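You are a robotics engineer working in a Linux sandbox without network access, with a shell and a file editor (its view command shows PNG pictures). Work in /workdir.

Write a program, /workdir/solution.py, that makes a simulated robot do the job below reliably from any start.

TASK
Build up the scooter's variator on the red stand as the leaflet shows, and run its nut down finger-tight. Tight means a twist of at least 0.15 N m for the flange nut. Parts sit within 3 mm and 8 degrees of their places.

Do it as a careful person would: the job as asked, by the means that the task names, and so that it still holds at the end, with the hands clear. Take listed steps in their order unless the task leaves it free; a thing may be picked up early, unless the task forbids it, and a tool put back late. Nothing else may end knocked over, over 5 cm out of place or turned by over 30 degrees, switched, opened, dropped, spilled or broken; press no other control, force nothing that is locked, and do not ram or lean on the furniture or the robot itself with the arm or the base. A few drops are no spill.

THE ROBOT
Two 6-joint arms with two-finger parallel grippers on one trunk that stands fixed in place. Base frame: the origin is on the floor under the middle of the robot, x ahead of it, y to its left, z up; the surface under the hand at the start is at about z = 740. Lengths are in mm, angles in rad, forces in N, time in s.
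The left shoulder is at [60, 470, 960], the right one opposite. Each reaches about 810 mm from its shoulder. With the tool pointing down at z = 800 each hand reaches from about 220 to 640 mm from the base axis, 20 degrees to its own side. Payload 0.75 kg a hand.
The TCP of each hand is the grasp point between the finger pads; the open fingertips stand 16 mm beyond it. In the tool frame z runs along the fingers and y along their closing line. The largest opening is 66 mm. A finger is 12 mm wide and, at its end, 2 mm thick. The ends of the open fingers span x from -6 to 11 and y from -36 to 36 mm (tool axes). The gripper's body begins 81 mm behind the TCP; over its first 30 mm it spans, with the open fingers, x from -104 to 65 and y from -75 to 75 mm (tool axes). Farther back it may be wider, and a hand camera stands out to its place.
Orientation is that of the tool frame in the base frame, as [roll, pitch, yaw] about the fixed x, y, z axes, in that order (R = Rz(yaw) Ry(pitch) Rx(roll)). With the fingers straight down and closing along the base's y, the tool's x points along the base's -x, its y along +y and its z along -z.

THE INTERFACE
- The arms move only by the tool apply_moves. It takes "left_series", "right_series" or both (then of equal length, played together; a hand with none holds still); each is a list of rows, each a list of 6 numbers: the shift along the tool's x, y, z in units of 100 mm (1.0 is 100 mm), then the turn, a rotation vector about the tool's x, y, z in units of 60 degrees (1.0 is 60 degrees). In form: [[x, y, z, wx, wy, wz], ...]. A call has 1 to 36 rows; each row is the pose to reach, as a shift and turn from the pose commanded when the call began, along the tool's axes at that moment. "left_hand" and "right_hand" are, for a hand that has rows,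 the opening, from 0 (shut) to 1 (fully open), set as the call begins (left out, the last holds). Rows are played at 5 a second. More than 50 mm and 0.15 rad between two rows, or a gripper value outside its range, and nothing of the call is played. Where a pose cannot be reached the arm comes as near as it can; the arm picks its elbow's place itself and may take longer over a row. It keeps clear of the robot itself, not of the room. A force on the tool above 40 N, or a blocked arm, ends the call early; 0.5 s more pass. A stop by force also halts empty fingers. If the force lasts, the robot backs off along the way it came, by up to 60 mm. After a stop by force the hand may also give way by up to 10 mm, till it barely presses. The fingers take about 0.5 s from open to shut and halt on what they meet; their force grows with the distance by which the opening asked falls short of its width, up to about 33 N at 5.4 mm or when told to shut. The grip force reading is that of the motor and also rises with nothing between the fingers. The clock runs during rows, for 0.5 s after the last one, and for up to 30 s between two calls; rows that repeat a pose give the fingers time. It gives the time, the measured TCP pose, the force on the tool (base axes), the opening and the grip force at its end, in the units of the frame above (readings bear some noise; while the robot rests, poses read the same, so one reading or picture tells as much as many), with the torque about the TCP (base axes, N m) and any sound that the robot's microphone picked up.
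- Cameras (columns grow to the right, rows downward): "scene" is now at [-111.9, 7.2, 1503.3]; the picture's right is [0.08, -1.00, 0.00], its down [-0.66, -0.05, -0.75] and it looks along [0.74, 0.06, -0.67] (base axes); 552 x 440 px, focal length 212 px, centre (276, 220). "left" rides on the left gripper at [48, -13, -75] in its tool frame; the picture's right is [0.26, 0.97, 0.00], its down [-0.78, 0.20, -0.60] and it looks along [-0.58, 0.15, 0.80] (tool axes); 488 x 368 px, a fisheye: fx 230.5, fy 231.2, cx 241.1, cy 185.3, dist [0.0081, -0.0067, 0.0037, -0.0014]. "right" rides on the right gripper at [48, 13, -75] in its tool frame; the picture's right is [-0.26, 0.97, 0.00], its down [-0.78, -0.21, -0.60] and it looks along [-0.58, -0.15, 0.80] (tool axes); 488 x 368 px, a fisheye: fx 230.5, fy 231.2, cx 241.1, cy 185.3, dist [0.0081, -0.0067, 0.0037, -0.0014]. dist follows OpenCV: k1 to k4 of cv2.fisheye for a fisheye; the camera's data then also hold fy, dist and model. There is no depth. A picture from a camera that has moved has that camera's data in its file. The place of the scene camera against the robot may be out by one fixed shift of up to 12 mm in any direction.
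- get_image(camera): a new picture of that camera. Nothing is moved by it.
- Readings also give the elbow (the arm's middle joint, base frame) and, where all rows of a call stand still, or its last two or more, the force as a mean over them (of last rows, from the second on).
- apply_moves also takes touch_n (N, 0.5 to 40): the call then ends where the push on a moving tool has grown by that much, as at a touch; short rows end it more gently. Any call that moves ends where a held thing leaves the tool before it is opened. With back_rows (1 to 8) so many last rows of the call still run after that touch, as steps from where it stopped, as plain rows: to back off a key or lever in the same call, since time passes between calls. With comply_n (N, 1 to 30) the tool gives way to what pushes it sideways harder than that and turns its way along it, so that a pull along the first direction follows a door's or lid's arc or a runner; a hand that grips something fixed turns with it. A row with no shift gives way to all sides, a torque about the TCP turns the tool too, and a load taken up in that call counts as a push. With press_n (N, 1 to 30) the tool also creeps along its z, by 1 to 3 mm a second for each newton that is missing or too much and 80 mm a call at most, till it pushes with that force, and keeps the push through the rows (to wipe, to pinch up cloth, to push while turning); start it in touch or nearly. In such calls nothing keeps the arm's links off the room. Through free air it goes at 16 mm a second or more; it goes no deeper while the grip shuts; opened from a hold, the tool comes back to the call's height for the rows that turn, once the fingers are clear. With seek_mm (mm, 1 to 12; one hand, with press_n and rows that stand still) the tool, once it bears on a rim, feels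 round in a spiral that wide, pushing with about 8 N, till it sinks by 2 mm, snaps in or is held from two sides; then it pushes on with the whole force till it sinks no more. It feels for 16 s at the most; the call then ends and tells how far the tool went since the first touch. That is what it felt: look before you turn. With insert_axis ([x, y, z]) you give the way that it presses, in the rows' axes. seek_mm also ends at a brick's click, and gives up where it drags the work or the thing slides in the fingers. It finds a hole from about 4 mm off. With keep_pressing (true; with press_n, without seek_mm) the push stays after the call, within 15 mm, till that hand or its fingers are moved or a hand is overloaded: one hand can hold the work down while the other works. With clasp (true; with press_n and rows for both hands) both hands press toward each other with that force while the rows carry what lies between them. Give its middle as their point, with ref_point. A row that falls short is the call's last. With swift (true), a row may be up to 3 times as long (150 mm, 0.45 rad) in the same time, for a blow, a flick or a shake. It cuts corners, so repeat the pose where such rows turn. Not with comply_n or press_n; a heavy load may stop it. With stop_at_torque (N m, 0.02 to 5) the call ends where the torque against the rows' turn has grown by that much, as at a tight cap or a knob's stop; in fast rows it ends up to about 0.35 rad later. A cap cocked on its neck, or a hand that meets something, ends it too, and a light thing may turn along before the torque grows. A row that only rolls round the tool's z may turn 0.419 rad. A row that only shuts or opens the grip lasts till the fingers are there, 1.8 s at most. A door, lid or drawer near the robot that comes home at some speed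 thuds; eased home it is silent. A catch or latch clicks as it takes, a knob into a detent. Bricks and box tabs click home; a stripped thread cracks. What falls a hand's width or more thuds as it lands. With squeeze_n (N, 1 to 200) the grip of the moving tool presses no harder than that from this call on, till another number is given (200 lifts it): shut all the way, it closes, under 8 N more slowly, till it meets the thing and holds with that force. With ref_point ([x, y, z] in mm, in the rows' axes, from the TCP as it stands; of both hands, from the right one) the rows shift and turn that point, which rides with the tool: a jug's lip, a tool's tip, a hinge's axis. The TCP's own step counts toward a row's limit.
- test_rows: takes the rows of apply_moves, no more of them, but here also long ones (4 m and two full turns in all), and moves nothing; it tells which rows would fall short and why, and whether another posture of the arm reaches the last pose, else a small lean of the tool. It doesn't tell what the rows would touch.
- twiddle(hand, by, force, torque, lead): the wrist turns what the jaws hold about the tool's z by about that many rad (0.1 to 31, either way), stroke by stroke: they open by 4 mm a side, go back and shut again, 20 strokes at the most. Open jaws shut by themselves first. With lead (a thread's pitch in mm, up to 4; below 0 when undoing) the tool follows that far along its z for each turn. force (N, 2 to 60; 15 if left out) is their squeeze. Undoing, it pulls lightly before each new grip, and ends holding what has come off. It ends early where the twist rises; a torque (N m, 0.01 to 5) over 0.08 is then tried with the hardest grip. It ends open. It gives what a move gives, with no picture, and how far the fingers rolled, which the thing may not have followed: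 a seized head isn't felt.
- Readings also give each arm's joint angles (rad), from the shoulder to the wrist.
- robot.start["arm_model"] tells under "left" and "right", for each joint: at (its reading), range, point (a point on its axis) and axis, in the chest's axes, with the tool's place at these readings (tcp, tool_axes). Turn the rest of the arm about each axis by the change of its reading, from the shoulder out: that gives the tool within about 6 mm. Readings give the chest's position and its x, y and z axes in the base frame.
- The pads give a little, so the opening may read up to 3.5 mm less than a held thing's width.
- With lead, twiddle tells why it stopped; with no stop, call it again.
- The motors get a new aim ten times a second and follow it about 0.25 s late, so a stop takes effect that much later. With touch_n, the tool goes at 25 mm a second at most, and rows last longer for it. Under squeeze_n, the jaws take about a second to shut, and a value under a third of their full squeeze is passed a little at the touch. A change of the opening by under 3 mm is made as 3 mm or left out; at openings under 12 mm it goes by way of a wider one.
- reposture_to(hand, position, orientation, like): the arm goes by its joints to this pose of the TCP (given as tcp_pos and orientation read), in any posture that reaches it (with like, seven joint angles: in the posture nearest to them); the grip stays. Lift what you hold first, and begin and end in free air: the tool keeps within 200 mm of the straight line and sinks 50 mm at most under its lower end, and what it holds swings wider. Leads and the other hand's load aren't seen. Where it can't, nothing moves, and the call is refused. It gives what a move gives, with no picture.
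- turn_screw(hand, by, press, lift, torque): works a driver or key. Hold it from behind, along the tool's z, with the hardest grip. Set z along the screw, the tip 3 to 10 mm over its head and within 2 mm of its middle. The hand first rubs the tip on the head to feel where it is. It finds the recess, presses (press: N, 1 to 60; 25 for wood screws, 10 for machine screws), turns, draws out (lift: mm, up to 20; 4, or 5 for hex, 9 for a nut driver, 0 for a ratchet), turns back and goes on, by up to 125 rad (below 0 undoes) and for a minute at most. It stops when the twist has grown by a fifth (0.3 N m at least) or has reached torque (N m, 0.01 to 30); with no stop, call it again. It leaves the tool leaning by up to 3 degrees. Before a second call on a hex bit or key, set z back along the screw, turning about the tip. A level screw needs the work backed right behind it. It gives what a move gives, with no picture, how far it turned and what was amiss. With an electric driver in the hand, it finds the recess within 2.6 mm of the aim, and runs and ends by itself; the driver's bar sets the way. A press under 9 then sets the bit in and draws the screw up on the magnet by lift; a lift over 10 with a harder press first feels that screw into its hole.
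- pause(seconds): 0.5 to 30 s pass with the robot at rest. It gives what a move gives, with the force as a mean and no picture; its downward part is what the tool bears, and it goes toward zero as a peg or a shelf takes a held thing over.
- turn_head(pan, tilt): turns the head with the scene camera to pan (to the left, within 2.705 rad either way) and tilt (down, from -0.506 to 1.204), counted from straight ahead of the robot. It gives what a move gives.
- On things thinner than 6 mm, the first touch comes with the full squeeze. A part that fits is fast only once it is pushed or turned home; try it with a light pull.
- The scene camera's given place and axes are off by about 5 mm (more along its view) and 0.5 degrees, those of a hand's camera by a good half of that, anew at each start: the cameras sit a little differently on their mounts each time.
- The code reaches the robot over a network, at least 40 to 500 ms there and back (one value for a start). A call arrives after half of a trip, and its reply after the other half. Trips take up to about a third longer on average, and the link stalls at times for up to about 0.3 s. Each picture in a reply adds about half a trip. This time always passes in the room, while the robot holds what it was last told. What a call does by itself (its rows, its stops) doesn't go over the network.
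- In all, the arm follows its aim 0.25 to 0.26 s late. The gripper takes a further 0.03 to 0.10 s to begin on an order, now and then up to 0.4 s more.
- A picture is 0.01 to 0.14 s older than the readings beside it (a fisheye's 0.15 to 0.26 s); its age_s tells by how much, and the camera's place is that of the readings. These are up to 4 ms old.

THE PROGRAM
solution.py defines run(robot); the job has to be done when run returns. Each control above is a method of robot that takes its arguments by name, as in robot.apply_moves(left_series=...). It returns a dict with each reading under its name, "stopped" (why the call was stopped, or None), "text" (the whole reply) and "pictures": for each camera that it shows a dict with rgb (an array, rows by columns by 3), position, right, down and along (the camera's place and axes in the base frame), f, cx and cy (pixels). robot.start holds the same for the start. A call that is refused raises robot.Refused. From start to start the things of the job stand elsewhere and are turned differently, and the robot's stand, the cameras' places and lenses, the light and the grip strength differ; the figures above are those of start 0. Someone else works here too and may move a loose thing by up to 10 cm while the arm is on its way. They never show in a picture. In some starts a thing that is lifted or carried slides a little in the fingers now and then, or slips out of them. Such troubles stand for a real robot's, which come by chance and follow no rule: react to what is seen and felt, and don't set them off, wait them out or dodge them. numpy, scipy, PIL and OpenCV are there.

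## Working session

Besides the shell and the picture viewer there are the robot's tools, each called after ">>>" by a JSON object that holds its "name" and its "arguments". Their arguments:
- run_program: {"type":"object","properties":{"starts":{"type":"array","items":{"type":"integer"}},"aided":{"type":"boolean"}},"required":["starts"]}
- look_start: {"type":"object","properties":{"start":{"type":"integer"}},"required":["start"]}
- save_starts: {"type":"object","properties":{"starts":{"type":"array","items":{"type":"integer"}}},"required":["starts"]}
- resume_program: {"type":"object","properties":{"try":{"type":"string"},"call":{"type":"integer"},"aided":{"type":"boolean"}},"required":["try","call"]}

Start 0 reads:
t: 0.0
left_tcp_pos: [331.7, 124.1, 1043.3]
left_orientation: [3.131, -0.008, -3.141]
left_wrist_force: [-1.0, 0.4, 0.0]
left_torque: [0.01, 0.01, 0.0]
left_width: 66.0
left_gripper_force: 0.0
left_joint angles: [0.904, 0.29, 0.0, 1.239, 0.0, 1.627, 0.902]
left_elbow: [148.2, 357.9, 1230.8]
right_tcp_pos: [334.2, -117.2, 989.0]
right_orientation: [-3.131, -0.007, 3.141]
right_wrist_force: [-1.2, -0.2, -0.1]
right_torque: [-0.05, -0.02, 0.03]
right_width: 66.0
right_gripper_force: 0.0
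right_joint angles: [0.911, 0.323, 0.0, 1.372, 0.0, 1.459, 0.909]
right_elbow: [152.9, -350.1, 1226.0]
chest position: [0.1, 0.1, 960.2]
chest axes: [[1.0, 0.0, 0.0], [0.0, 1.0, 0.0], [0.0, 0.0, 1.0]]
head pan, tilt: [0.075, 0.73]
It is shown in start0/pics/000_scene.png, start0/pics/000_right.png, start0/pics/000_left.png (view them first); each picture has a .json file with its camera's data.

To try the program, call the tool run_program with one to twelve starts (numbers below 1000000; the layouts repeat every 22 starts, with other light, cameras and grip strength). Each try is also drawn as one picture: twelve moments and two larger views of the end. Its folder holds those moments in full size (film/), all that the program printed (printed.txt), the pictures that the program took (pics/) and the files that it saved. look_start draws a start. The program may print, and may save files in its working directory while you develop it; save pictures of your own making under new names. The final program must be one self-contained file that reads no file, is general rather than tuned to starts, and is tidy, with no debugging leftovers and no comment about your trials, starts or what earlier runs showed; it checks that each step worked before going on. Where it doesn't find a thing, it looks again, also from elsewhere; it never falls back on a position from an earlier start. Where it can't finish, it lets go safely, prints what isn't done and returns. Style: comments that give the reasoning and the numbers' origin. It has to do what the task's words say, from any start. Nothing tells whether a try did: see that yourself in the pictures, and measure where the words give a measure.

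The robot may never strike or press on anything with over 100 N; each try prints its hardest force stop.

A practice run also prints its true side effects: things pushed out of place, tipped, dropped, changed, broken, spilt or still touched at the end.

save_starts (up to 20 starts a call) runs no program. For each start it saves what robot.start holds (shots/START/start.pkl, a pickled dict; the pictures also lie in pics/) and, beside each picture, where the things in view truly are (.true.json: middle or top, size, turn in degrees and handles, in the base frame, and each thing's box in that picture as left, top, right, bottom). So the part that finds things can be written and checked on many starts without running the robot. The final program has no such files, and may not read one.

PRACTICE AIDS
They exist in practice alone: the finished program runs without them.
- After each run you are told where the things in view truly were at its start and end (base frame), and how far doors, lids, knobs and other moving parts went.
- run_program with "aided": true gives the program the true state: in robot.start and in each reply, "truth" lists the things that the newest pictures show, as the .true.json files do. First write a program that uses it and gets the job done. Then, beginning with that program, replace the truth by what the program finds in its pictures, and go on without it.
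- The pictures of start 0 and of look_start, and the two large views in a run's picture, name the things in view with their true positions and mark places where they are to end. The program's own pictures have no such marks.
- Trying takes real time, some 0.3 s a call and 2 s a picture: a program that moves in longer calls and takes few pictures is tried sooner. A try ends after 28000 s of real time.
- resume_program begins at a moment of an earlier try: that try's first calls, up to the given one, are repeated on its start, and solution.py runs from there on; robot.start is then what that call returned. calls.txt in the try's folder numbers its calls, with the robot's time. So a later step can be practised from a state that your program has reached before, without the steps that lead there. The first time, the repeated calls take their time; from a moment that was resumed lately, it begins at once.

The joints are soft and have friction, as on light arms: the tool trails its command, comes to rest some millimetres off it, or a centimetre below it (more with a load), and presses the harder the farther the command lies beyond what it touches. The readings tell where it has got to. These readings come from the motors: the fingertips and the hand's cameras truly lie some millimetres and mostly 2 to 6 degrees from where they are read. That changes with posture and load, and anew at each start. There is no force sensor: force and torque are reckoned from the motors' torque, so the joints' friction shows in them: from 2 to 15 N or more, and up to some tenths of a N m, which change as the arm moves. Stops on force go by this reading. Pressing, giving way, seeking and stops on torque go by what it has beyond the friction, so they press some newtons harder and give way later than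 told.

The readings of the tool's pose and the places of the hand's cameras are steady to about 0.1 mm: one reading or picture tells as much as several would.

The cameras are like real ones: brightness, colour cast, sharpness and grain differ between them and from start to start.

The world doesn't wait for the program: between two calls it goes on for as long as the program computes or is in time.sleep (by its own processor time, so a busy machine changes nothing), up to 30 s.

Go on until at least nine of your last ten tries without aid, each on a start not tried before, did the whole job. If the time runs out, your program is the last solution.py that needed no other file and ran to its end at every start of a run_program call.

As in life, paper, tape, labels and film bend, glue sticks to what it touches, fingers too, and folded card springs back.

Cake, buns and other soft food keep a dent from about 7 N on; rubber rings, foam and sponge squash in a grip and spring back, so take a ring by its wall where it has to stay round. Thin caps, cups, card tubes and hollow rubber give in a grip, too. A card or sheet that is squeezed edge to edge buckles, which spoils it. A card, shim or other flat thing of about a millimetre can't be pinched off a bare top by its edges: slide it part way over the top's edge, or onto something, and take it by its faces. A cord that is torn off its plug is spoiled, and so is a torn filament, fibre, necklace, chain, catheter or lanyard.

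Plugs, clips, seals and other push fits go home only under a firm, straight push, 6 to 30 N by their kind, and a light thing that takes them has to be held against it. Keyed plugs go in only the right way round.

```bash
cd /workdir; ls -laR . | head -50; cat start0/pics/*.json; nproc; free -g; python3 -c "import cv2, numpy, scipy; print(cv2.__version__, numpy.__version__, scipy.__version__)"
```

```text
.:
total 16
drwxr-xr-x  4 agent agent 4096 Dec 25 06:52 .
drwxr-xr-x 22 root  root  4096 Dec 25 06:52 ..
drwxr-xr-x  2 agent agent 4096 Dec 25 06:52 pics
drwxr-xr-x  3 agent agent 4096 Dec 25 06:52 start0

./pics:
total 8
drwxr-xr-x 2 agent agent 4096 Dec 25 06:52 .
drwxr-xr-x 4 agent agent 4096 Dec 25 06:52 ..

./start0:
total 12
drwxr-xr-x 3 agent agent 4096 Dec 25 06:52 .
drwxr-xr-x 4 agent agent 4096 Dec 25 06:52 ..
drwxr-xr-x 2 agent agent 4096 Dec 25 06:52 pics

./start0/pics:
total 812
drwxr-xr-x 2 agent agent   4096 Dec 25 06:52 .
drwxr-xr-x 3 agent agent   4096 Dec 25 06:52 ..
-rw-r--r-- 1 agent agent    272 Jan  1  1970 000_left.json
-rw-r--r-- 1 agent agent 266021 Jan  1  1970 000_left.png
-rw-r--r-- 1 agent agent    275 Jan  1  1970 000_right.json
-rw-r--r-- 1 agent agent 267441 Jan  1  1970 000_right.png
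-rw-r--r-- 1 agent agent    194 Jan  1  1970 000_scene.json
-rw-r--r-- 1 agent agent 273997 Jan  1  1970 000_scene.png
{"position": [284.1, 110.3, 1118.5], "right": [-0.2565, 0.9664, 0.011], "down": [0.7807, 0.2005, 0.5919], "along": [0.5698, 0.1604, -0.8059], "f": 230.5, "cx": 241.1, "cy": 185.3, "fy": 231.2, "dist": [0.0081, -0.0067, 0.0037, -0.0014], "model": "fisheye", "age_s": 0.185}{"position": [285.4, -104.8, 1063.3], "right": [0.2551, 0.9668, -0.0129], "down": [0.7799, -0.198, 0.5938], "along": [0.5715, -0.1615, -0.8046], "f": 230.5, "cx": 241.1, "cy": 185.3, "fy": 231.2, "dist": [0.0081, -0.0067, 0.0037, -0.0014], "model": "fisheye", "age_s": 0.197}{"position": [-111.9, 7.2, 1503.3], "right": [0.0751, -0.9972, 0.0], "down": [-0.6648, -0.0501, -0.7453], "along": [0.7432, 0.056, -0.6667], "f": 211.9, "cx": 276.0, "cy": 220.0, "age_s": 0.053}2
               total        used        free      shared  buff/cache   available
Mem:               3           0           3           0           0           3
Swap:              0           0           0
4.12.0 2.3.5 1.16.1
```

View /workdir/start0/pics/000_scene.png

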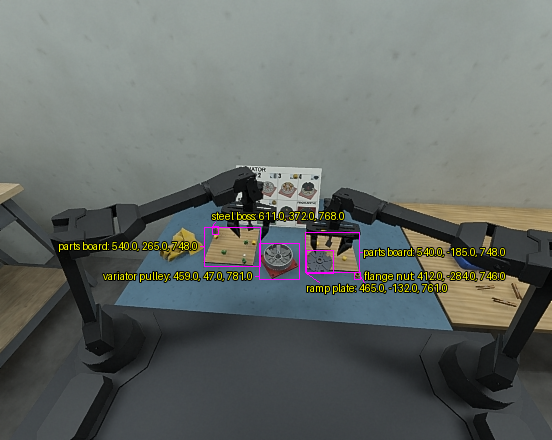

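View /workdir/start0/pics/000_right.png

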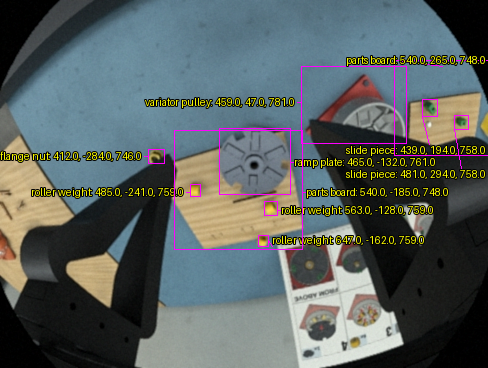

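View /workdir/start0/pics/000_left.png

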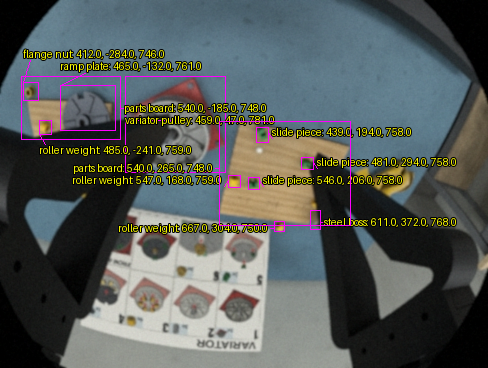

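>>> {"name": "save_starts", "arguments": {"starts": [0,1,2,3,4,5,6,7,8,9,10,11,12,13,14,15,16,17,18,19]}}

```text
shots/0: start.pkl, pics/000_scene.true.json, pics/000_right.true.json, pics/000_left.true.json
shots/1: start.pkl, pics/000_scene.true.json, pics/000_right.true.json, pics/000_left.true.json
shots/2: start.pkl, pics/000_scene.true.json, pics/000_right.true.json, pics/000_left.true.json
shots/3: start.pkl, pics/000_scene.true.json, pics/000_right.true.json, pics/000_left.true.json
shots/4: start.pkl, pics/000_scene.true.json, pics/000_right.true.json, pics/000_left.true.json
shots/5: start.pkl, pics/000_scene.true.json, pics/000_right.true.json, pics/000_left.true.json
shots/6: start.pkl, pics/000_scene.true.json, pics/000_right.true.json, pics/000_left.true.json
shots/7: start.pkl, pics/000_scene.true.json, pics/000_right.true.json, pics/000_left.true.json
shots/8: start.pkl, pics/000_scene.true.json, pics/000_right.true.json, pics/000_left.true.json
shots/9: start.pkl, pics/000_scene.true.json, pics/000_right.true.json, pics/000_left.true.json
shots/10: start.pkl, pics/000_scene.true.json, pics/000_right.true.json, pics/000_left.true.json
shots/11: start.pkl, pics/000_scene.true.json, pics/000_right.true.json, pics/000_left.true.json
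shots/12: start.pkl, pics/000_scene.true.json, pics/000_right.true.json, pics/000_left.true.json
shots/13: start.pkl, pics/000_scene.true.json, pics/000_right.true.json, pics/000_left.true.json
shots/14: start.pkl, pics/000_scene.true.json, pics/000_right.true.json, pics/000_left.true.json
shots/15: start.pkl, pics/000_scene.true.json, pics/000_right.true.json, pics/000_left.true.json
shots/16: start.pkl, pics/000_scene.true.json, pics/000_right.true.json, pics/000_left.true.json
shots/17: start.pkl, pics/000_scene.true.json, pics/000_right.true.json, pics/000_left.true.json
shots/18: start.pkl, pics/000_scene.true.json, pics/000_right.true.json, pics/000_left.true.json
shots/19: start.pkl, pics/000_scene.true.json, pics/000_right.true.json, pics/000_left.true.json
```

>>> {"name": "look_start", "arguments": {"start": 1}}

```text
t: 0.0
left_tcp_pos: [332.2, 121.1, 999.7]
left_orientation: [3.133, -0.009, 3.14]
left_wrist_force: [-0.1, 0.4, -0.4]
left_torque: [0.0, 0.0, 0.02]
left_width: 65.9
left_gripper_force: 0.1
left_joint angles: [0.908, 0.304, 0.0, 1.363, 0.002, 1.487, 0.906]
left_elbow: [150.0, 354.9, 1228.0]
right_tcp_pos: [402.1, -114.2, 963.8]
right_orientation: [-3.131, -0.01, -3.138]
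right_wrist_force: [0.2, -0.2, 0.1]
right_torque: [0.03, 0.03, -0.02]
right_width: 65.9
right_gripper_force: 0.0
right_joint angles: [0.805, 0.508, 0.0, 1.162, 0.0, 1.487, 0.801]
right_elbow: [196.9, -327.1, 1193.1]
chest position: [-0.1, -0.1, 960.0]
chest axes: [[1.0, 0.0004, 0.0], [-0.0004, 1.0, 0.0], [0.0, 0.0, 1.0]]
head pan, tilt: [0.229, 1.014]
pictures: runs/002_start1/pics/000_scene.png, runs/002_start1/pics/000_right.png, runs/002_start1/pics/000_left.png
```

```bash
cd /workdir; ls -R shots/0 runs; cat shots/0/pics/000_scene.true.json; echo; cat shots/0/pics/000_left.true.json; echo; python3 -c "
import pickle
d=pickle.load(open('shots/0/start.pkl','rb'))
for k,v in d.items():
    if k=='pictures':
        for c,p in v.items():
            print(c,{a:(b if a!='rgb' else b.shape) for a,b in p.items()})
    else: print(k,repr(v))
"
```

```text
runs:
002_start1

runs/002_start1:
pics

runs/002_start1/pics:
000_left.json
000_left.png
000_right.json
000_right.png
000_scene.json
000_scene.png

shots/0:
pics
start.pkl

shots/0/pics:
000_left.json
000_left.png
000_left.true.json
000_right.json
000_right.png
000_right.true.json
000_scene.json
000_scene.png
000_scene.true.json
{"time_s": 0.0, "things": [{"name": "variator pulley", "centre": [459.0, 47.0, 781.0], "size": [130.0, 130.0, 83.0], "yaw": 33.0, "tilt": 0, "foot_top_z": [740.0, 823.0], "box": [259, 243, 299, 279]}, {"name": "steel boss", "centre": [611.0, 372.0, 768.0], "size": [22.0, 22.0, 39.0], "yaw": 84.0, "tilt": 0, "foot_top_z": [749.0, 788.0], "box": [212, 226, 218, 234]}, {"name": "ramp plate", "centre": [465.0, -132.0, 761.0], "size": [108.0, 108.0, 13.0], "yaw": 72.0, "tilt": 9, "foot_top_z": [744.0, 779.0], "box": [306, 250, 333, 273]}, {"name": "roller weight", "centre": [667.0, 304.0, 750.0], "size":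 [20.0, 15.0, 20.0], "yaw": -38.0, "tilt": 52, "foot_top_z": [736.0, 764.0]}, {"name": "roller weight", "centre": [647.0, -162.0, 759.0], "size": [20.0, 15.0, 20.0], "yaw": -118.0, "tilt": 7, "foot_top_z": [748.0, 770.0]}, {"name": "roller weight", "centre": [485.0, -241.0, 759.0], "size": [20.0, 15.0, 20.0], "yaw": 159.0, "tilt": 7, "foot_top_z": [748.0, 770.0]}, {"name": "roller weight", "centre": [547.0, 168.0, 759.0], "size": [20.0, 15.0, 20.0], "yaw": -88.0, "tilt": 0, "foot_top_z": [749.0, 769.0]}, {"name": "roller weight", "centre": [563.0, -128.0, 759.0], "size": [20.0, 15.0, 20.0], "yaw": 19.0, "tilt": 7, "foot_top_z": [748.0, 770.0]}, {"name": "slide piece", "centre": [439.0, 194.0, 758.0], "size": [12.0, 20.0, 19.0], "yaw": 127.0, "tilt": 0, "foot_top_z": [749.0, 768.0]}, {"name": "slide piece", "centre": [546.0, 206.0, 758.0], "size": [12.0, 20.0, 19.0], "yaw": -161.0, "tilt": 0, "foot_top_z": [749.0, 768.0]}, {"name": "slide piece", "centre": [481.0, 294.0, 758.0], "size": [12.0, 20.0, 19.0], "yaw": 1.0, "tilt": 0, "foot_top_z": [749.0, 768.0]}, {"name": "flange nut", "centre": [412.0, -284.0, 746.0], "size": [25.0, 25.0, 13.0], "yaw": 170.0, "tilt": 0, "foot_top_z": [740.0, 753.0], "box": [354, 272, 360, 279]}, {"name": "parts board", "centre": [540.0, -185.0, 748.0], "size": [220.0, 220.0, 17.0], "yaw": -90.0, "tilt": 0, "foot_top_z": [740.0, 757.0], "box": [305, 232, 359, 272]}, {"name": "parts board", "centre": [540.0, 265.0, 748.0], "size": [220.0, 220.0, 16.0], "yaw": -90.0, "tilt": 0, "foot_top_z": [740.0, 756.0], "box": [204, 227, 260, 266]}]}
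{"time_s": 0.0, "things": [{"name": "variator pulley", "centre": [459.0, 47.0, 781.0], "size": [130.0, 130.0, 83.0], "yaw": 33.0, "tilt": 0, "foot_top_z": [740.0, 823.0], "box": [125, 76, 225, 172]}, {"name": "steel boss", "centre": [611.0, 372.0, 768.0], "size": [22.0, 22.0, 39.0], "yaw": 84.0, "tilt": 0, "foot_top_z": [749.0, 788.0], "box": [310, 210, 320, 229]}, {"name": "ramp plate", "centre": [465.0, -132.0, 761.0], "size": [108.0, 108.0, 13.0], "yaw": 72.0, "tilt": 9, "foot_top_z": [744.0, 779.0], "box": [60, 85, 115, 130]}, {"name": "roller weight", "centre": [667.0, 304.0, 750.0], "size": [20.0, 15.0, 20.0], "yaw": -38.0, "tilt": 52, "foot_top_z": [736.0, 764.0], "box": [274, 221, 284, 231]}, {"name": "roller weight", "centre": [647.0, -162.0, 759.0], "size": [20.0, 15.0, 20.0], "yaw": -118.0, "tilt": 7, "foot_top_z": [748.0, 770.0]}, {"name": "roller weight", "centre": [485.0, -241.0, 759.0], "size": [20.0, 15.0, 20.0], "yaw": 159.0, "tilt": 7, "foot_top_z": [748.0, 770.0], "box": [39, 120, 51, 134]}, {"name": "roller weight", "centre": [547.0, 168.0, 759.0], "size": [20.0, 15.0, 20.0], "yaw": -88.0, "tilt": 0, "foot_top_z": [749.0, 769.0], "box": [228, 175, 240, 187]}, {"name": "roller weight", "centre": [563.0, -128.0, 759.0], "size": [20.0, 15.0, 20.0], "yaw": 19.0, "tilt": 7, "foot_top_z": [748.0, 770.0]}, {"name": "slide piece", "centre": [439.0, 194.0, 758.0], "size": [12.0, 20.0, 19.0], "yaw": 127.0, "tilt": 0, "foot_top_z": [749.0, 768.0], "box": [256, 127, 268, 142]}, {"name": "slide piece", "centre": [546.0, 206.0, 758.0], "size": [12.0, 20.0, 19.0], "yaw": -161.0, "tilt": 0, "foot_top_z": [749.0, 768.0], "box": [248, 177, 259, 189]}, {"name": "slide piece", "centre": [481.0, 294.0, 758.0], "size": [12.0, 20.0, 19.0], "yaw": 1.0, "tilt": 0, "foot_top_z":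 [749.0, 768.0], "box": [301, 157, 313, 169]}, {"name": "flange nut", "centre": [412.0, -284.0, 746.0], "size": [25.0, 25.0, 13.0], "yaw": 170.0, "tilt": 0, "foot_top_z": [740.0, 753.0], "box": [23, 82, 38, 100]}, {"name": "parts board", "centre": [540.0, -185.0, 748.0], "size": [220.0, 220.0, 17.0], "yaw": -90.0, "tilt": 0, "foot_top_z": [740.0, 757.0], "box": [21, 76, 120, 139]}, {"name": "parts board", "centre": [540.0, 265.0, 748.0], "size": [220.0, 220.0, 16.0], "yaw": -90.0, "tilt": 0, "foot_top_z": [740.0, 756.0], "box": [219, 121, 350, 225]}]}
stopped None
text 't: 0.0\nleft_tcp_pos: [331.7, 124.1, 1043.3]\nleft_orientation: [3.131, -0.008, -3.141]\nleft_wrist_force: [-1.0, 0.4, 0.0]\nleft_torque: [0.01, 0.01, 0.0]\nleft_width: 66.0\nleft_gripper_force: 0.0\nleft_joint angles: [0.904, 0.29, 0.0, 1.239, 0.0, 1.627, 0.902]\nleft_elbow: [148.2, 357.9, 1230.8]\nright_tcp_pos: [334.2, -117.2, 989.0]\nright_orientation: [-3.131, -0.007, 3.141]\nright_wrist_force: [-1.2, -0.2, -0.1]\nright_torque: [-0.05, -0.02, 0.03]\nright_width: 66.0\nright_gripper_force: 0.0\nright_joint angles: [0.911, 0.323, 0.0, 1.372, 0.0, 1.459, 0.909]\nright_elbow: [152.9, -350.1, 1226.0]\nchest position: [0.1, 0.1, 960.2]\nchest axes: [[1.0, 0.0, 0.0], [0.0, 1.0, 0.0], [0.0, 0.0, 1.0]]\nhead pan, tilt: [0.075, 0.73]'
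t 0.0
left_tcp_pos [331.7, 124.1, 1043.3]
left_orientation [3.131, -0.008, -3.141]
left_wrist_force [-1.0, 0.4, 0.0]
left_torque [0.01, 0.01, 0.0]
left_width 66.0
left_gripper_force 0.0
left_joint angles [0.904, 0.29, 0.0, 1.239, 0.0, 1.627, 0.902]
left_elbow [148.2, 357.9, 1230.8]
right_tcp_pos [334.2, -117.2, 989.0]
right_orientation [-3.131, -0.007, 3.141]
right_wrist_force [-1.2, -0.2, -0.1]
right_torque [-0.05, -0.02, 0.03]
right_width 66.0
right_gripper_force 0.0
right_joint angles [0.911, 0.323, 0.0, 1.372, 0.0, 1.459, 0.909]
right_elbow [152.9, -350.1, 1226.0]
chest position [0.1, 0.1, 960.2]
chest axes [[1.0, 0.0, 0.0], [0.0, 1.0, 0.0], [0.0, 0.0, 1.0]]
head pan, tilt [0.075, 0.73]
scene {'position': array([-111.9,    7.2, 1503.3]), 'right': array([ 0.0751, -0.9972,  0.    ]), 'down': array([-0.6648, -0.0501, -0.7453]), 'along': array([ 0.7432,  0.056 , -0.6667]), 'f': 211.9, 'cx': 276.0, 'cy': 220.0, 'age_s': 0.053, 'rgb': (440, 552, 3)}
right {'position': array([ 285.4, -104.8, 1063.3]), 'right': array([ 0.2551,  0.9668, -0.0129]), 'down': array([ 0.7799, -0.198 ,  0.5938]), 'along': array([ 0.5715, -0.1615, -0.8046]), 'f': 230.5, 'cx': 241.1, 'cy': 185.3, 'fy': 231.2, 'dist': array([ 0.0081, -0.0067,  0.0037, -0.0014]), 'model': 'fisheye', 'age_s': 0.197, 'rgb': (368, 488, 3)}
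left {'position': array([ 284.1,  110.3, 1118.5]), 'right': array([-0.2565,  0.9664,  0.011 ]), 'down': array([0.7807, 0.2005, 0.5919]), 'along': array([ 0.5698,  0.1604, -0.8059]), 'f': 230.5, 'cx': 241.1, 'cy': 185.3, 'fy': 231.2, 'dist': array([ 0.0081, -0.0067,  0.0037, -0.0014]), 'model': 'fisheye', 'age_s': 0.185, 'rgb': (368, 488, 3)}
arm_model {'left': {'at': [0.9046, 0.28955, 0.0, 1.23988, 0.00052, 1.6263, 0.90303], 'range': [[-3.05433, 3.05433], [-1.81514, 1.22173], [0.0, 0.0], [0.03491, 3.10669], [-3.05433, 3.05433], [-1.8326, 2.19911], [-3.05433, 3.05433]], 'point': [[60.0, 470.0, -48.0], [60.0, 470.0, 0.0], [60.0, 470.0, 0.0], [148.2, 357.8, 270.5], [271.7, 200.7, 278.8], [333.4, 122.1, 282.9], [332.5, 123.3, 178.2]], 'axis': [[0.0, 0.0, -1.0], [0.7862, 0.618, 0.0], [0.0, 0.0, 0.0], [0.7862, 0.618, 0.0], [-0.6175, 0.7855, -0.0414], [0.7862, 0.618, -0.0006], [0.0092, -0.0108, 0.9999]], 'slides': [False, False, False, False, False, False, False], 'tcp': [331.7, 124.3, 83.2], 'tool_axes': [[-1.0, 0.0008, 0.0084], [0.0009, 0.9999, 0.0108], [-0.0084, 0.0108, -0.9999]]}, 'right': {'at': [0.91019, 0.32219, 0.0, 1.37183, 0.00017, 1.45979, 0.90984], 'range': [[-3.05433, 3.05433], [-1.81514, 1.22173], [0.0, 0.0], [0.03491, 3.10669], [-3.05433, 3.05433], [-1.8326, 2.19911], [-3.05433, 3.05433]], 'point': [[60.0, -470.0, -48.1], [60.0, -470.0, 0.0], [60.0, -470.0, 0.0], [153.0, -350.4, 265.7], [274.7, -193.7, 241.1], [335.6, -115.3, 228.8], [334.8, -116.3, 124.1]], 'axis': [[0.0, 0.0, 1.0], [-0.7896, 0.6136, 0.0], [0.0, 0.0, 0.0], [-0.7896, 0.6136, 0.0], [0.6089, 0.7836, -0.1229], [-0.7896, 0.6136, 0.0001], [-0.0076, -0.0096, -0.9999]], 'slides': [False, False, False, False, False, False, False], 'tcp': [334.2, -117.2, 29.1], 'tool_axes': [[-1.0, 0.0004, 0.0068], [0.0004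, 1.0, -0.0096], [-0.0068, -0.0096, -0.9999]]}}
```

View /workdir/runs/002_start1/pics/000_scene.png

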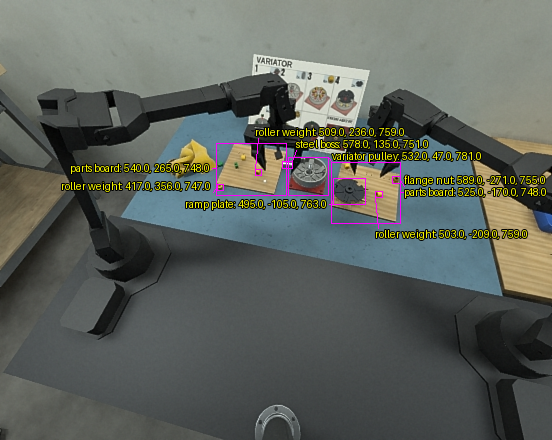

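```bash
cd /workdir; cat > tab.py <<'E'
import json,glob,sys
for s in range(22):
    try: T=json.load(open(f'shots/{s}/pics/000_scene.true.json'))['things']
    except: continue
    print('---',s)
    for t in T:
        print('  ',t['name'][:14].ljust(14),t['centre'],t['size'],t['yaw'],t['tilt'],t['foot_top_z'], {k:v for k,v in t.items() if k not in('name','centre','size','yaw','tilt','foot_top_z','box')} or '')
E
python3 tab.py
```

```text
--- 0
   variator pulle [459.0, 47.0, 781.0] [130.0, 130.0, 83.0] 33.0 0 [740.0, 823.0] 
   steel boss     [611.0, 372.0, 768.0] [22.0, 22.0, 39.0] 84.0 0 [749.0, 788.0] 
   ramp plate     [465.0, -132.0, 761.0] [108.0, 108.0, 13.0] 72.0 9 [744.0, 779.0] 
   roller weight  [667.0, 304.0, 750.0] [20.0, 15.0, 20.0] -38.0 52 [736.0, 764.0] 
   roller weight  [647.0, -162.0, 759.0] [20.0, 15.0, 20.0] -118.0 7 [748.0, 770.0] 
   roller weight  [485.0, -241.0, 759.0] [20.0, 15.0, 20.0] 159.0 7 [748.0, 770.0] 
   roller weight  [547.0, 168.0, 759.0] [20.0, 15.0, 20.0] -88.0 0 [749.0, 769.0] 
   roller weight  [563.0, -128.0, 759.0] [20.0, 15.0, 20.0] 19.0 7 [748.0, 770.0] 
   slide piece    [439.0, 194.0, 758.0] [12.0, 20.0, 19.0] 127.0 0 [749.0, 768.0] 
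   slide piece    [546.0, 206.0, 758.0] [12.0, 20.0, 19.0] -161.0 0 [749.0, 768.0] 
   slide piece    [481.0, 294.0, 758.0] [12.0, 20.0, 19.0] 1.0 0 [749.0, 768.0] 
   flange nut     [412.0, -284.0, 746.0] [25.0, 25.0, 13.0] 170.0 0 [740.0, 753.0] 
   parts board    [540.0, -185.0, 748.0] [220.0, 220.0, 17.0] -90.0 0 [740.0, 757.0] 
   parts board    [540.0, 265.0, 748.0] [220.0, 220.0, 16.0] -90.0 0 [740.0, 756.0] 
--- 1
   variator pulle [532.0, 47.0, 781.0] [130.0, 130.0, 83.0] -90.0 0 [740.0, 823.0] 
   steel boss     [578.0, 135.0, 751.0] [22.0, 22.0, 39.0] 4.0 90 [736.0, 766.0] 
   ramp plate     [495.0, -105.0, 763.0] [108.0, 108.0, 13.0] 79.0 0 [757.0, 770.0] 
   roller weight  [509.0, 236.0, 759.0] [20.0, 15.0, 20.0] -96.0 0 [749.0, 769.0] 
   roller weight  [503.0, -209.0, 759.0] [20.0, 15.0, 20.0] 24.0 0 [749.0, 769.0] 
   roller weight  [568.0, 310.0, 759.0] [20.0, 15.0, 20.0] -170.0 0 [749.0, 769.0] 
   roller weight  [660.0, -250.0, 750.0] [20.0, 15.0, 20.0] 85.0 0 [740.0, 760.0] 
   roller weight  [417.0, 356.0, 747.0] [20.0, 15.0, 20.0] -37.0 90 [740.0, 755.0] 
   roller weight  [611.0, -88.0, 759.0] [20.0, 15.0, 20.0] 103.0 0 [749.0, 769.0] 
   slide piece    [521.0, 324.0, 758.0] [12.0, 20.0, 19.0] 120.0 0 [749.0, 768.0] 
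   slide piece    [567.0, 227.0, 758.0] [12.0, 20.0, 19.0] -44.0 0 [749.0, 768.0] 
   slide piece    [527.0, 393.0, 746.0] [12.0, 20.0, 19.0] -144.0 90 [740.0, 752.0] 
   flange nut     [589.0, -271.0, 755.0] [25.0, 25.0, 13.0] 166.0 0 [749.0, 762.0] 
   parts board    [525.0, -170.0, 748.0] [220.0, 220.0, 17.0] -95.0 0 [740.0, 757.0] 
   parts board    [540.0, 265.0, 748.0] [220.0, 220.0, 16.0] -90.0 0 [740.0, 756.0] 
--- 2
   variator pulle [502.0, -59.0, 781.0] [130.0, 130.0, 83.0] 19.0 0 [740.0, 823.0] 
   steel boss     [554.0, 81.0, 768.0] [22.0, 22.0, 39.0] -152.0 0 [749.0, 788.0] 
   ramp plate     [548.0, -308.0, 761.0] [108.0, 108.0, 13.0] -79.0 6 [749.0, 774.0] 
   roller weight  [416.0, 250.0, 747.0] [20.0, 15.0, 20.0] 97.0 90 [740.0, 755.0] 
   roller weight  [514.0, -217.0, 759.0] [20.0, 15.0, 20.0] 171.0 60 [745.0, 773.0] 
   roller weight  [496.0, 96.0, 759.0] [20.0, 15.0, 20.0] 107.0 0 [749.0, 769.0] 
   roller weight  [389.0, -213.0, 747.0] [20.0, 15.0, 20.0] 69.0 90 [740.0, 755.0] 
   roller weight  [667.0, 148.0, 747.0] [20.0, 15.0, 20.0] -90.0 90 [740.0, 755.0] 
   roller weight  [667.0, -333.0, 747.0] [20.0, 15.0, 20.0] 45.0 90 [740.0, 755.0] 
   slide piece    [500.0, 246.0, 758.0] [12.0, 20.0, 19.0] -5.0 0 [749.0, 768.0] 
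   slide piece    [445.0, 150.0, 758.0] [12.0, 20.0, 19.0] -57.0 0 [749.0, 768.0] 
   slide piece    [563.0, 174.0, 758.0] [12.0, 20.0, 19.0] 16.0 0 [749.0, 768.0] 
   flange nut     [659.0, -229.0, 752.0] [25.0, 25.0, 13.0] 143.0 29 [737.0, 766.0] 
   parts board    [540.0, 165.0, 748.0] [220.0, 220.0, 16.0] -90.0 0 [740.0, 756.0] 
   parts board    [540.0, -285.0, 748.0] [220.0, 220.0, 17.0] -90.0 0 [740.0, 757.0] 
--- 3
   variator pulle [495.0, 29.0, 781.0] [130.0, 130.0, 83.0] -96.0 0 [740.0, 823.0] 
   steel boss     [649.0, 119.0, 751.0] [22.0, 22.0, 39.0] 0.0 90 [740.0, 762.0] 
   ramp plate     [469.0, -146.0, 762.0] [108.0, 108.0, 13.0] 26.0 9 [744.0, 780.0] 
   roller weight  [546.0, 175.0, 759.0] [20.0, 15.0, 20.0] 102.0 7 [748.0, 770.0] 
   roller weight  [645.0, -192.0, 759.0] [20.0, 15.0, 20.0] 75.0 7 [748.0, 770.0] 
   roller weight  [521.0, 269.0, 759.0] [20.0, 15.0, 20.0] 101.0 7 [748.0, 770.0] 
   roller weight  [570.0, -159.0, 759.0] [20.0, 15.0, 20.0] 126.0 7 [748.0, 770.0] 
   roller weight  [598.0, -321.0, 747.0] [20.0, 15.0, 20.0] -114.0 90 [740.0, 755.0] 
   slide piece    [494.0, 402.0, 746.0] [12.0, 20.0, 19.0] -55.0 90 [740.0, 752.0] 
   flange nut     [508.0, -279.0, 755.0] [25.0, 25.0, 13.0] 65.0 0 [749.0, 762.0] Traceback (most recent call last):
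  File "/workdir/tab.py", line 7, in <module>
    print('  ',t['name'][:14].ljust(14),t['centre'],t['size'],t['yaw'],t['tilt'],t['foot_top_z'], {k:v for k,v in t.items() if k not in('name','centre','size','yaw','tilt','foot_top_z','box')} or '')
                                                    ~^^^^^^^^
KeyError: 'size'
```

>>> {"name": "save_starts", "arguments": {"starts": [20,21,22,23,44]}}

```text
shots/20: start.pkl, pics/000_scene.true.json, pics/000_right.true.json, pics/000_left.true.json
shots/21: start.pkl, pics/000_scene.true.json, pics/000_right.true.json, pics/000_left.true.json
shots/22: start.pkl, pics/000_scene.true.json, pics/000_right.true.json, pics/000_left.true.json
shots/23: start.pkl, pics/000_scene.true.json, pics/000_right.true.json, pics/000_left.true.json
shots/44: start.pkl, pics/000_scene.true.json, pics/000_right.true.json, pics/000_left.true.json
```

```bash
cd /workdir; cat > tab.py <<'E'
import json,glob,sys
def things(s):
    out=[]
    for c in ('scene','left','right'):
        T=json.load(open(f'shots/{s}/pics/000_{c}.true.json'))['things']
        for t in T:
            t={k:v for k,v in t.items() if k!='box'}
            if t not in out: out.append(t)
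    return out
if __name__=='__main__':
  for s in map(int,sys.argv[1:]):
    T=things(s)
    print('---',s)
    d={}
    for t in T:
        if 'size' not in t: print('   ??',t); continue
        d.setdefault(t['name'],[]).append('(%d,%d,%d y%d t%d)'%(*t['centre'],t['yaw'],t['tilt']))
    for k,v in d.items(): print('  ',k[:6],len(v),' '.join(v))
E
python3 tab.py $(seq 0 23) 44
```

```text
--- 0
   variat 1 (459,47,781 y33 t0)
   steel  1 (611,372,768 y84 t0)
   ramp p 1 (465,-132,761 y72 t9)
   roller 5 (667,304,750 y-38 t52) (647,-162,759 y-118 t7) (485,-241,759 y159 t7) (547,168,759 y-88 t0) (563,-128,759 y19 t7)
   slide  3 (439,194,758 y127 t0) (546,206,758 y-161 t0) (481,294,758 y1 t0)
   flange 1 (412,-284,746 y170 t0)
   parts  2 (540,-185,748 y-90 t0) (540,265,748 y-90 t0)
--- 1
   variat 1 (532,47,781 y-90 t0)
   steel  1 (578,135,751 y4 t90)
   ramp p 1 (495,-105,763 y79 t0)
   roller 6 (509,236,759 y-96 t0) (503,-209,759 y24 t0) (568,310,759 y-170 t0) (660,-250,750 y85 t0) (417,356,747 y-37 t90) (611,-88,759 y103 t0)
   slide  3 (521,324,758 y120 t0) (567,227,758 y-44 t0) (527,393,746 y-144 t90)
   flange 1 (589,-271,755 y166 t0)
   parts  2 (525,-170,748 y-95 t0) (540,265,748 y-90 t0)
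--- 2
   variat 1 (502,-59,781 y19 t0)
   steel  1 (554,81,768 y-152 t0)
   ramp p 1 (548,-308,761 y-79 t6)
   roller 6 (416,250,747 y97 t90) (514,-217,759 y171 t60) (496,96,759 y107 t0) (389,-213,747 y69 t90) (667,148,747 y-90 t90) (667,-333,747 y45 t90)
   slide  3 (500,246,758 y-5 t0) (445,150,758 y-57 t0) (563,174,758 y16 t0)
   flange 1 (659,-229,752 y143 t29)
   parts  2 (540,165,748 y-90 t0) (540,-285,748 y-90 t0)
--- 3
   ?? {'name': 'duster', 'centre': [509.0, 507.0, 759.0], 'corners': [[424.0, 524.0, 752.0], [517.0, 402.0, 743.0], [613.0, 539.0, 768.0], [467.0, 583.0, 756.0]], 'top_z': 791.0, 'own_corners': [[434.0, 565.0, 769.0], [487.0, 512.0, 741.0], [467.0, 449.0, 741.0], [581.0, 580.0, 741.0]], 'lies_open': 0.28}
   variat 1 (495,29,781 y-96 t0)
   steel  1 (649,119,751 y0 t90)
   ramp p 1 (469,-146,762 y26 t9)
   roller 5 (546,175,759 y102 t7) (645,-192,759 y75 t7) (521,269,759 y101 t7) (570,-159,759 y126 t7) (598,-321,747 y-114 t90)
   slide  1 (494,402,746 y-55 t90)
   flange 1 (508,-279,755 y65 t0)
   parts  1 (540,-185,748 y-90 t0)
--- 4
   variat 1 (585,30,781 y-143 t0)
   steel  1 (589,301,768 y-103 t0)
   ramp p 1 (472,-161,762 y163 t9)
   roller 6 (609,262,759 y72 t2) (579,-247,759 y-91 t0) (555,395,747 y138 t90) (412,-349,750 y-65 t179) (525,263,759 y100 t0) (587,-111,759 y-108 t0)
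   slide  3 (569,253,758 y-73 t0) (531,181,758 y-152 t0) (455,257,758 y84 t0)
   flange 1 (593,-189,755 y-147 t0)
   parts  2 (540,-185,748 y-90 t0) (541,265,748 y-92 t0)
--- 5
   ?? {'name': 'duster', 'centre': [509.0, 507.0, 759.0], 'corners': [[424.0, 524.0, 752.0], [517.0, 402.0, 743.0], [613.0, 539.0, 768.0], [467.0, 583.0, 756.0]], 'top_z': 791.0, 'own_corners': [[434.0, 565.0, 769.0], [487.0, 512.0, 741.0], [467.0, 449.0, 741.0], [581.0, 580.0, 741.0]], 'lies_open': 0.28}
   variat 1 (578,51,781 y152 t0)
   steel  1 (521,234,768 y49 t0)
   ramp p 1 (516,-135,763 y24 t0)
   roller 6 (550,357,759 y-83 t0) (441,-299,759 y165 t7) (642,333,759 y91 t0) (633,-221,759 y53 t7) (407,296,747 y61 t90) (677,-279,747 y-61 t90)
   slide  3 (567,232,758 y-147 t0) (522,310,758 y32 t0) (630,280,758 y-45 t0)
   flange 1 (497,-287,755 y-59 t0)
   parts  2 (548,268,748 y-91 t0) (541,-192,748 y-89 t0)
--- 6
   variat 1 (465,43,781 y95 t0)
   steel  1 (513,187,768 y100 t0)
   ramp p 1 (515,-100,762 y-176 t13)
   roller 6 (554,208,759 y-23 t0) (668,-263,747 y-74 t90) (679,355,747 y-132 t90) (513,-230,759 y-150 t0) (495,384,750 y170 t7) (626,-149,759 y179 t0)
   slide  2 (457,209,758 y102 t0) (596,375,758 y81 t0)
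   flange 1 (614,-211,755 y24 t0)
   parts  2 (535,-183,748 y-91 t0) (540,265,748 y-90 t0)
--- 7
   ?? {'name': 'duster', 'centre': [509.0, 407.0, 759.0], 'corners': [[424.0, 424.0, 752.0], [517.0, 302.0, 743.0], [613.0, 439.0, 768.0], [467.0, 483.0, 756.0]], 'top_z': 791.0, 'own_corners': [[434.0, 465.0, 769.0], [487.0, 412.0, 741.0], [467.0, 349.0, 741.0], [581.0, 480.0, 741.0]], 'lies_open': 0.28}
   variat 1 (470,-85,781 y172 t0)
   steel  1 (492,138,768 y54 t0)
   ramp p 1 (540,-252,763 y179 t8)
   roller 6 (597,263,759 y31 t0) (637,-206,759 y-39 t7) (674,211,750 y-51 t0) (542,-348,759 y37 t7) (558,64,759 y49 t0) (498,-347,759 y71 t7)
   slide  3 (433,31,746 y-76 t90) (491,60,758 y130 t0) (650,104,758 y-37 t0)
   flange 1 (445,-360,755 y-27 t0)
   parts  2 (540,165,748 y-90 t0) (539,-295,748 y-88 t0)
--- 8
   ?? {'name': 'duster', 'centre': [559.0, 507.0, 759.0], 'corners': [[474.0, 524.0, 752.0], [567.0, 402.0, 743.0], [663.0, 539.0, 768.0], [517.0, 583.0, 756.0]], 'top_z': 791.0, 'own_corners': [[484.0, 565.0, 769.0], [537.0, 512.0, 741.0], [517.0, 449.0, 741.0], [631.0, 580.0, 741.0]], 'lies_open': 0.28}
   variat 1 (588,45,781 y174 t0)
   steel  1 (560,190,768 y-74 t0)
   ramp p 1 (659,-130,758 y52 t3)
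   roller 6 (644,360,759 y-177 t7) (390,-247,750 y-175 t180) (606,174,759 y-170 t7) (623,-269,759 y172 t0) (654,172,759 y-52 t50) (587,-245,759 y-12 t0)
   slide  3 (495,125,746 y-145 t90) (537,383,752 y111 t35) (448,205,750 y99 t90)
   flange 1 (539,-288,755 y83 t0)
   parts  2 (590,265,748 y-90 t0) (595,-189,748 y-89 t0)
--- 9
   ?? {'name': 'duster', 'centre': [509.0, 557.0, 759.0], 'corners': [[424.0, 574.0, 752.0], [517.0, 452.0, 743.0], [613.0, 589.0, 768.0], [467.0, 633.0, 756.0]], 'top_z': 791.0, 'own_corners': [[434.0, 615.0, 769.0], [487.0, 562.0, 741.0], [467.0, 499.0, 741.0], [581.0, 630.0, 741.0]], 'lies_open': 0.28}
   variat 1 (534,74,781 y3 t0)
   steel  1 (655,277,768 y-151 t0)
   ramp p 1 (510,-100,763 y-90 t0)
   roller 5 (588,332,759 y-160 t7) (419,-93,747 y109 t90) (415,288,747 y-125 t90) (636,-231,759 y-141 t0) (435,-187,759 y-160 t0)
   slide  3 (445,357,758 y-144 t0) (421,198,750 y-170 t0) (551,297,758 y13 t0)
   flange 1 (536,-197,755 y-166 t0)
   parts  2 (545,308,748 y-90 t0) (540,-135,748 y-90 t0)
--- 10
   variat 1 (491,7,781 y-8 t0)
   steel  1 (474,221,768 y-17 t0)
   ramp p 1 (464,-177,761 y149 t9)
   roller 6 (473,109,759 y-63 t7) (561,-255,759 y-90 t0) (504,274,759 y77 t7) (637,-109,747 y23 t90) (647,263,759 y135 t7) (659,-276,750 y89 t0)
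   slide  3 (525,181,758 y-76 t0) (432,289,758 y110 t0) (577,340,746 y35 t90)
   flange 1 (447,-320,755 y20 t0)
   parts  2 (540,-235,748 y-90 t0) (540,215,748 y-90 t0)
--- 11
   ?? {'name': 'duster', 'centre': [509.0, 457.0, 759.0], 'corners': [[424.0, 474.0, 752.0], [517.0, 353.0, 741.0], [613.0, 489.0, 768.0], [467.0, 533.0, 756.0]], 'top_z': 791.0, 'own_corners': [[434.0, 515.0, 769.0], [487.0, 462.0, 741.0], [467.0, 399.0, 741.0], [581.0, 530.0, 741.0]], 'lies_open': 0.28}
   variat 1 (560,-17,781 y-112 t0)
   steel  1 (511,164,768 y63 t0)
   ramp p 1 (492,-211,763 y-4 t0)
   roller 6 (604,226,759 y87 t5) (581,-247,759 y-32 t0) (660,304,747 y-114 t90) (623,-332,759 y33 t0) (452,55,750 y20 t128) (679,-146,750 y97 t2)
   slide  3 (465,162,758 y54 t0) (510,344,746 y-17 t90) (572,218,758 y12 t0)
   flange 1 (627,-268,755 y128 t0)
   parts  2 (531,-237,748 y-95 t0) (543,218,748 y-82 t0)
--- 12
   ?? {'name': 'duster', 'centre': [509.0, 407.0, 759.0], 'corners': [[424.0, 424.0, 752.0], [516.0, 303.0, 743.0], [613.0, 439.0, 768.0], [467.0, 483.0, 756.0]], 'top_z': 791.0, 'own_corners': [[434.0, 466.0, 769.0], [487.0, 412.0, 741.0], [467.0, 349.0, 741.0], [581.0, 481.0, 741.0]], 'lies_open': 0.28}
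   variat 1 (564,-68,781 y-23 t0)
   steel  1 (530,152,768 y-51 t0)
   ramp p 1 (534,-248,763 y-176 t0)
   roller 6 (540,233,759 y-14 t0) (536,-388,759 y95 t0) (574,78,759 y-38 t0) (659,-430,747 y36 t90) (609,300,747 y21 t90) (443,-268,759 y143 t0)
   slide  3 (435,28,746 y175 t90) (660,212,750 y63 t0) (471,203,758 y-78 t0)
   flange 1 (638,-189,755 y8 t0)
   parts  2 (532,167,748 y-91 t0) (540,-285,748 y-90 t0)
--- 13
   variat 1 (538,78,781 y-94 t0)
   steel  1 (438,270,768 y-26 t0)
   ramp p 1 (520,-111,763 y168 t0)
   roller 5 (607,-250,759 y23 t7) (598,209,759 y128 t0) (609,-142,759 y-93 t3) (518,171,747 y-6 t90) (545,-213,759 y127 t7)
   slide  3 (637,188,746 y-91 t90) (619,416,758 y-168 t0) (513,319,758 y106 t0)
   flange 1 (424,-227,755 y-156 t0)
   parts  2 (540,315,748 y-90 t0) (534,-139,748 y-93 t0)
--- 14
   ?? {'name': 'duster', 'centre': [509.0, 507.0, 759.0], 'corners': [[424.0, 524.0, 752.0], [517.0, 402.0, 743.0], [613.0, 539.0, 768.0], [467.0, 583.0, 756.0]], 'top_z': 791.0, 'own_corners': [[434.0, 565.0, 769.0], [487.0, 512.0, 741.0], [467.0, 449.0, 741.0], [581.0, 580.0, 741.0]], 'lies_open': 0.28}
   variat 1 (563,30,781 y120 t0)
   steel  1 (636,199,768 y30 t0)
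   ramp p 1 (511,-156,763 y-92 t0)
   roller 6 (649,392,747 y-10 t90) (625,-156,759 y52 t0) (473,327,759 y76 t0) (431,-248,759 y171 t0) (665,156,750 y-93 t7) (505,-327,750 y53 t173)
   slide  3 (533,229,758 y70 t0) (571,331,758 y3 t0) (507,339,758 y28 t0)
   flange 1 (549,-283,755 y-6 t0)
   parts  2 (540,265,748 y-90 t0) (540,-192,748 y-92 t0)
--- 15
   variat 1 (534,-12,781 y-85 t0)
   steel  1 (496,214,768 y165 t0)
   ramp p 1 (450,-232,759 y159 t9)
   roller 6 (448,192,759 y-162 t0) (644,-146,759 y18 t7) (597,116,759 y-74 t0) (562,-230,759 y-22 t58) (579,303,759 y131 t0) (642,-285,759 y-33 t7)
   slide  3 (475,353,749 y-148 t180) (647,160,758 y88 t0) (539,271,758 y-18 t0)
   flange 1 (501,-117,752 y-22 t32)
   parts  2 (540,-235,748 y-90 t0) (540,215,748 y-90 t0)
--- 16
   variat 1 (505,-2,781 y166 t0)
   steel  1 (636,283,768 y-47 t0)
   ramp p 1 (426,-202,755 y117 t9)
   roller 6 (584,157,759 y59 t0) (639,-342,759 y-174 t7) (494,286,759 y-142 t0) (546,-339,759 y175 t7) (485,163,759 y-96 t0) (647,-294,759 y109 t7)
   slide  3 (552,218,758 y136 t0) (436,107,758 y148 t0) (512,222,758 y-14 t0)
   flange 1 (538,-262,755 y-27 t0)
   parts  2 (540,-235,748 y-90 t0) (540,215,748 y-90 t0)
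--- 17
   variat 1 (530,109,781 y-96 t0)
   steel  1 (492,422,768 y45 t0)
   ramp p 1 (451,-70,758 y-157 t9)
   roller 6 (603,286,759 y-120 t0) (440,-209,759 y-117 t7) (600,211,759 y138 t0) (670,-184,747 y40 t90) (438,232,759 y-70 t0) (586,-241,759 y-171 t7)
   slide  3 (480,214,758 y-64 t0) (678,379,746 y-29 t90) (502,375,758 y-8 t0)
   flange 1 (520,-235,755 y56 t0)
   parts  2 (541,-138,748 y-93 t0) (540,315,748 y-90 t0)
--- 18
   ?? {'name': 'duster', 'centre': [509.0, 507.0, 759.0], 'corners': [[424.0, 524.0, 752.0], [517.0, 402.0, 743.0], [613.0, 539.0, 768.0], [467.0, 583.0, 756.0]], 'top_z': 791.0, 'own_corners': [[434.0, 565.0, 769.0], [487.0, 512.0, 741.0], [467.0, 449.0, 741.0], [581.0, 580.0, 741.0]], 'lies_open': 0.28}
   variat 1 (591,33,781 y-124 t0)
   steel  1 (398,225,751 y88 t90)
   ramp p 1 (510,-150,763 y-90 t0)
   roller 6 (460,220,759 y-89 t0) (494,-269,759 y128 t0) (543,232,759 y-77 t0) (531,-286,759 y176 t0) (448,296,759 y25 t0) (444,-287,759 y-100 t0)
   slide  3 (446,121,749 y30 t180) (536,324,758 y72 t0) (475,343,758 y80 t0)
   flange 1 (422,-187,752 y95 t30)
   parts  2 (540,265,748 y-90 t0) (540,-185,748 y-90 t0)
--- 19
   ?? {'name': 'duster', 'centre': [509.0, 407.0, 759.0], 'corners': [[424.0, 424.0, 752.0], [517.0, 302.0, 743.0], [613.0, 439.0, 768.0], [467.0, 483.0, 756.0]], 'top_z': 791.0, 'own_corners': [[434.0, 465.0, 769.0], [487.0, 412.0, 741.0], [467.0, 349.0, 741.0], [581.0, 480.0, 741.0]], 'lies_open': 0.28}
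   variat 1 (475,-76,781 y176 t0)
   steel  1 (536,66,768 y14 t0)
   ramp p 1 (467,-217,762 y176 t9)
   roller 6 (434,80,759 y-89 t7) (503,-371,759 y-112 t0) (627,191,759 y16 t7) (682,-346,747 y-70 t90) (641,264,759 y-116 t7) (693,-432,750 y-154 t0)
   slide  3 (587,256,758 y-147 t0) (553,272,758 y-23 t0) (573,208,758 y-90 t0)
   flange 1 (542,-350,755 y-177 t0)
   parts  2 (540,-285,748 y-90 t0) (540,165,748 y-90 t0)
--- 20
   variat 1 (586,15,781 y-99 t0)
   steel  1 (578,119,768 y49 t0)
   ramp p 1 (543,-193,763 y-44 t0)
   roller 6 (610,298,759 y-154 t0) (643,-120,759 y-178 t0) (558,313,759 y-47 t0) (580,-295,759 y29 t0) (546,272,759 y23 t0) (685,-183,759 y18 t0)
   slide  3 (470,165,750 y-165 t0) (619,226,758 y-170 t0) (566,202,758 y129 t0)
   flange 1 (577,-335,755 y-159 t0)
   parts  2 (590,215,748 y-90 t0) (589,-223,748 y-81 t0)
--- 21
   variat 1 (476,44,781 y-179 t0)
   steel  1 (513,193,768 y-61 t0)
   ramp p 1 (484,-281,755 y-119 t0)
   roller 6 (445,310,759 y-163 t0) (547,-97,759 y124 t0) (482,375,759 y-117 t0) (597,-286,759 y-139 t0) (564,186,759 y-63 t0) (459,-47,747 y-151 t90)
   slide  3 (484,277,758 y177 t0) (621,138,750 y9 t90) (528,252,758 y130 t0)
   flange 1 (639,-255,755 y-84 t0)
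   parts  1 (540,-185,748 y-90 t0)
--- 22
   variat 1 (459,47,781 y33 t0)
   steel  1 (611,372,768 y84 t0)
   ramp p 1 (465,-132,761 y72 t9)
   roller 6 (667,304,750 y-38 t52) (647,-162,759 y-118 t7) (572,357,759 y140 t0) (485,-241,759 y159 t7) (547,168,759 y-88 t0) (563,-128,759 y19 t7)
   slide  3 (439,194,758 y127 t0) (546,206,758 y-161 t0) (481,294,758 y1 t0)
   flange 1 (412,-284,746 y170 t0)
   parts  2 (540,-185,748 y-90 t0) (540,265,748 y-90 t0)
   leafle 1 (778,73,873 y-90 t0)
--- 23
   ?? {'name': 'duster', 'centre': [509.0, 507.0, 759.0], 'corners': [[424.0, 524.0, 752.0], [517.0, 403.0, 741.0], [613.0, 539.0, 768.0], [467.0, 583.0, 756.0]], 'top_z': 791.0, 'own_corners': [[434.0, 565.0, 769.0], [487.0, 512.0, 741.0], [467.0, 449.0, 741.0], [581.0, 580.0, 741.0]], 'lies_open': 0.28}
   variat 1 (532,47,781 y-90 t0)
   steel  1 (578,135,751 y4 t90)
   ramp p 1 (495,-105,763 y79 t0)
   roller 6 (509,236,759 y-96 t0) (503,-209,759 y24 t0) (568,310,759 y-170 t0) (660,-250,750 y85 t0) (417,356,747 y-37 t90) (611,-88,759 y103 t0)
   slide  3 (521,324,758 y120 t0) (567,227,758 y-44 t0) (527,393,746 y-144 t90)
   flange 1 (589,-271,755 y166 t0)
   parts  2 (540,265,748 y-90 t0) (525,-170,748 y-95 t0)
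--- 44
   variat 1 (459,47,781 y33 t0)
   steel  1 (611,372,768 y84 t0)
   ramp p 1 (465,-132,761 y72 t9)
   roller 6 (667,304,750 y-38 t52) (647,-162,759 y-118 t7) (572,357,759 y140 t0) (485,-241,759 y159 t7) (547,168,759 y-88 t0) (563,-128,759 y19 t7)
   slide  3 (439,194,758 y127 t0) (546,206,758 y-161 t0) (481,294,758 y1 t0)
   flange 1 (412,-284,746 y170 t0)
   parts  2 (540,265,748 y-90 t0) (540,-185,748 y-90 t0)
```

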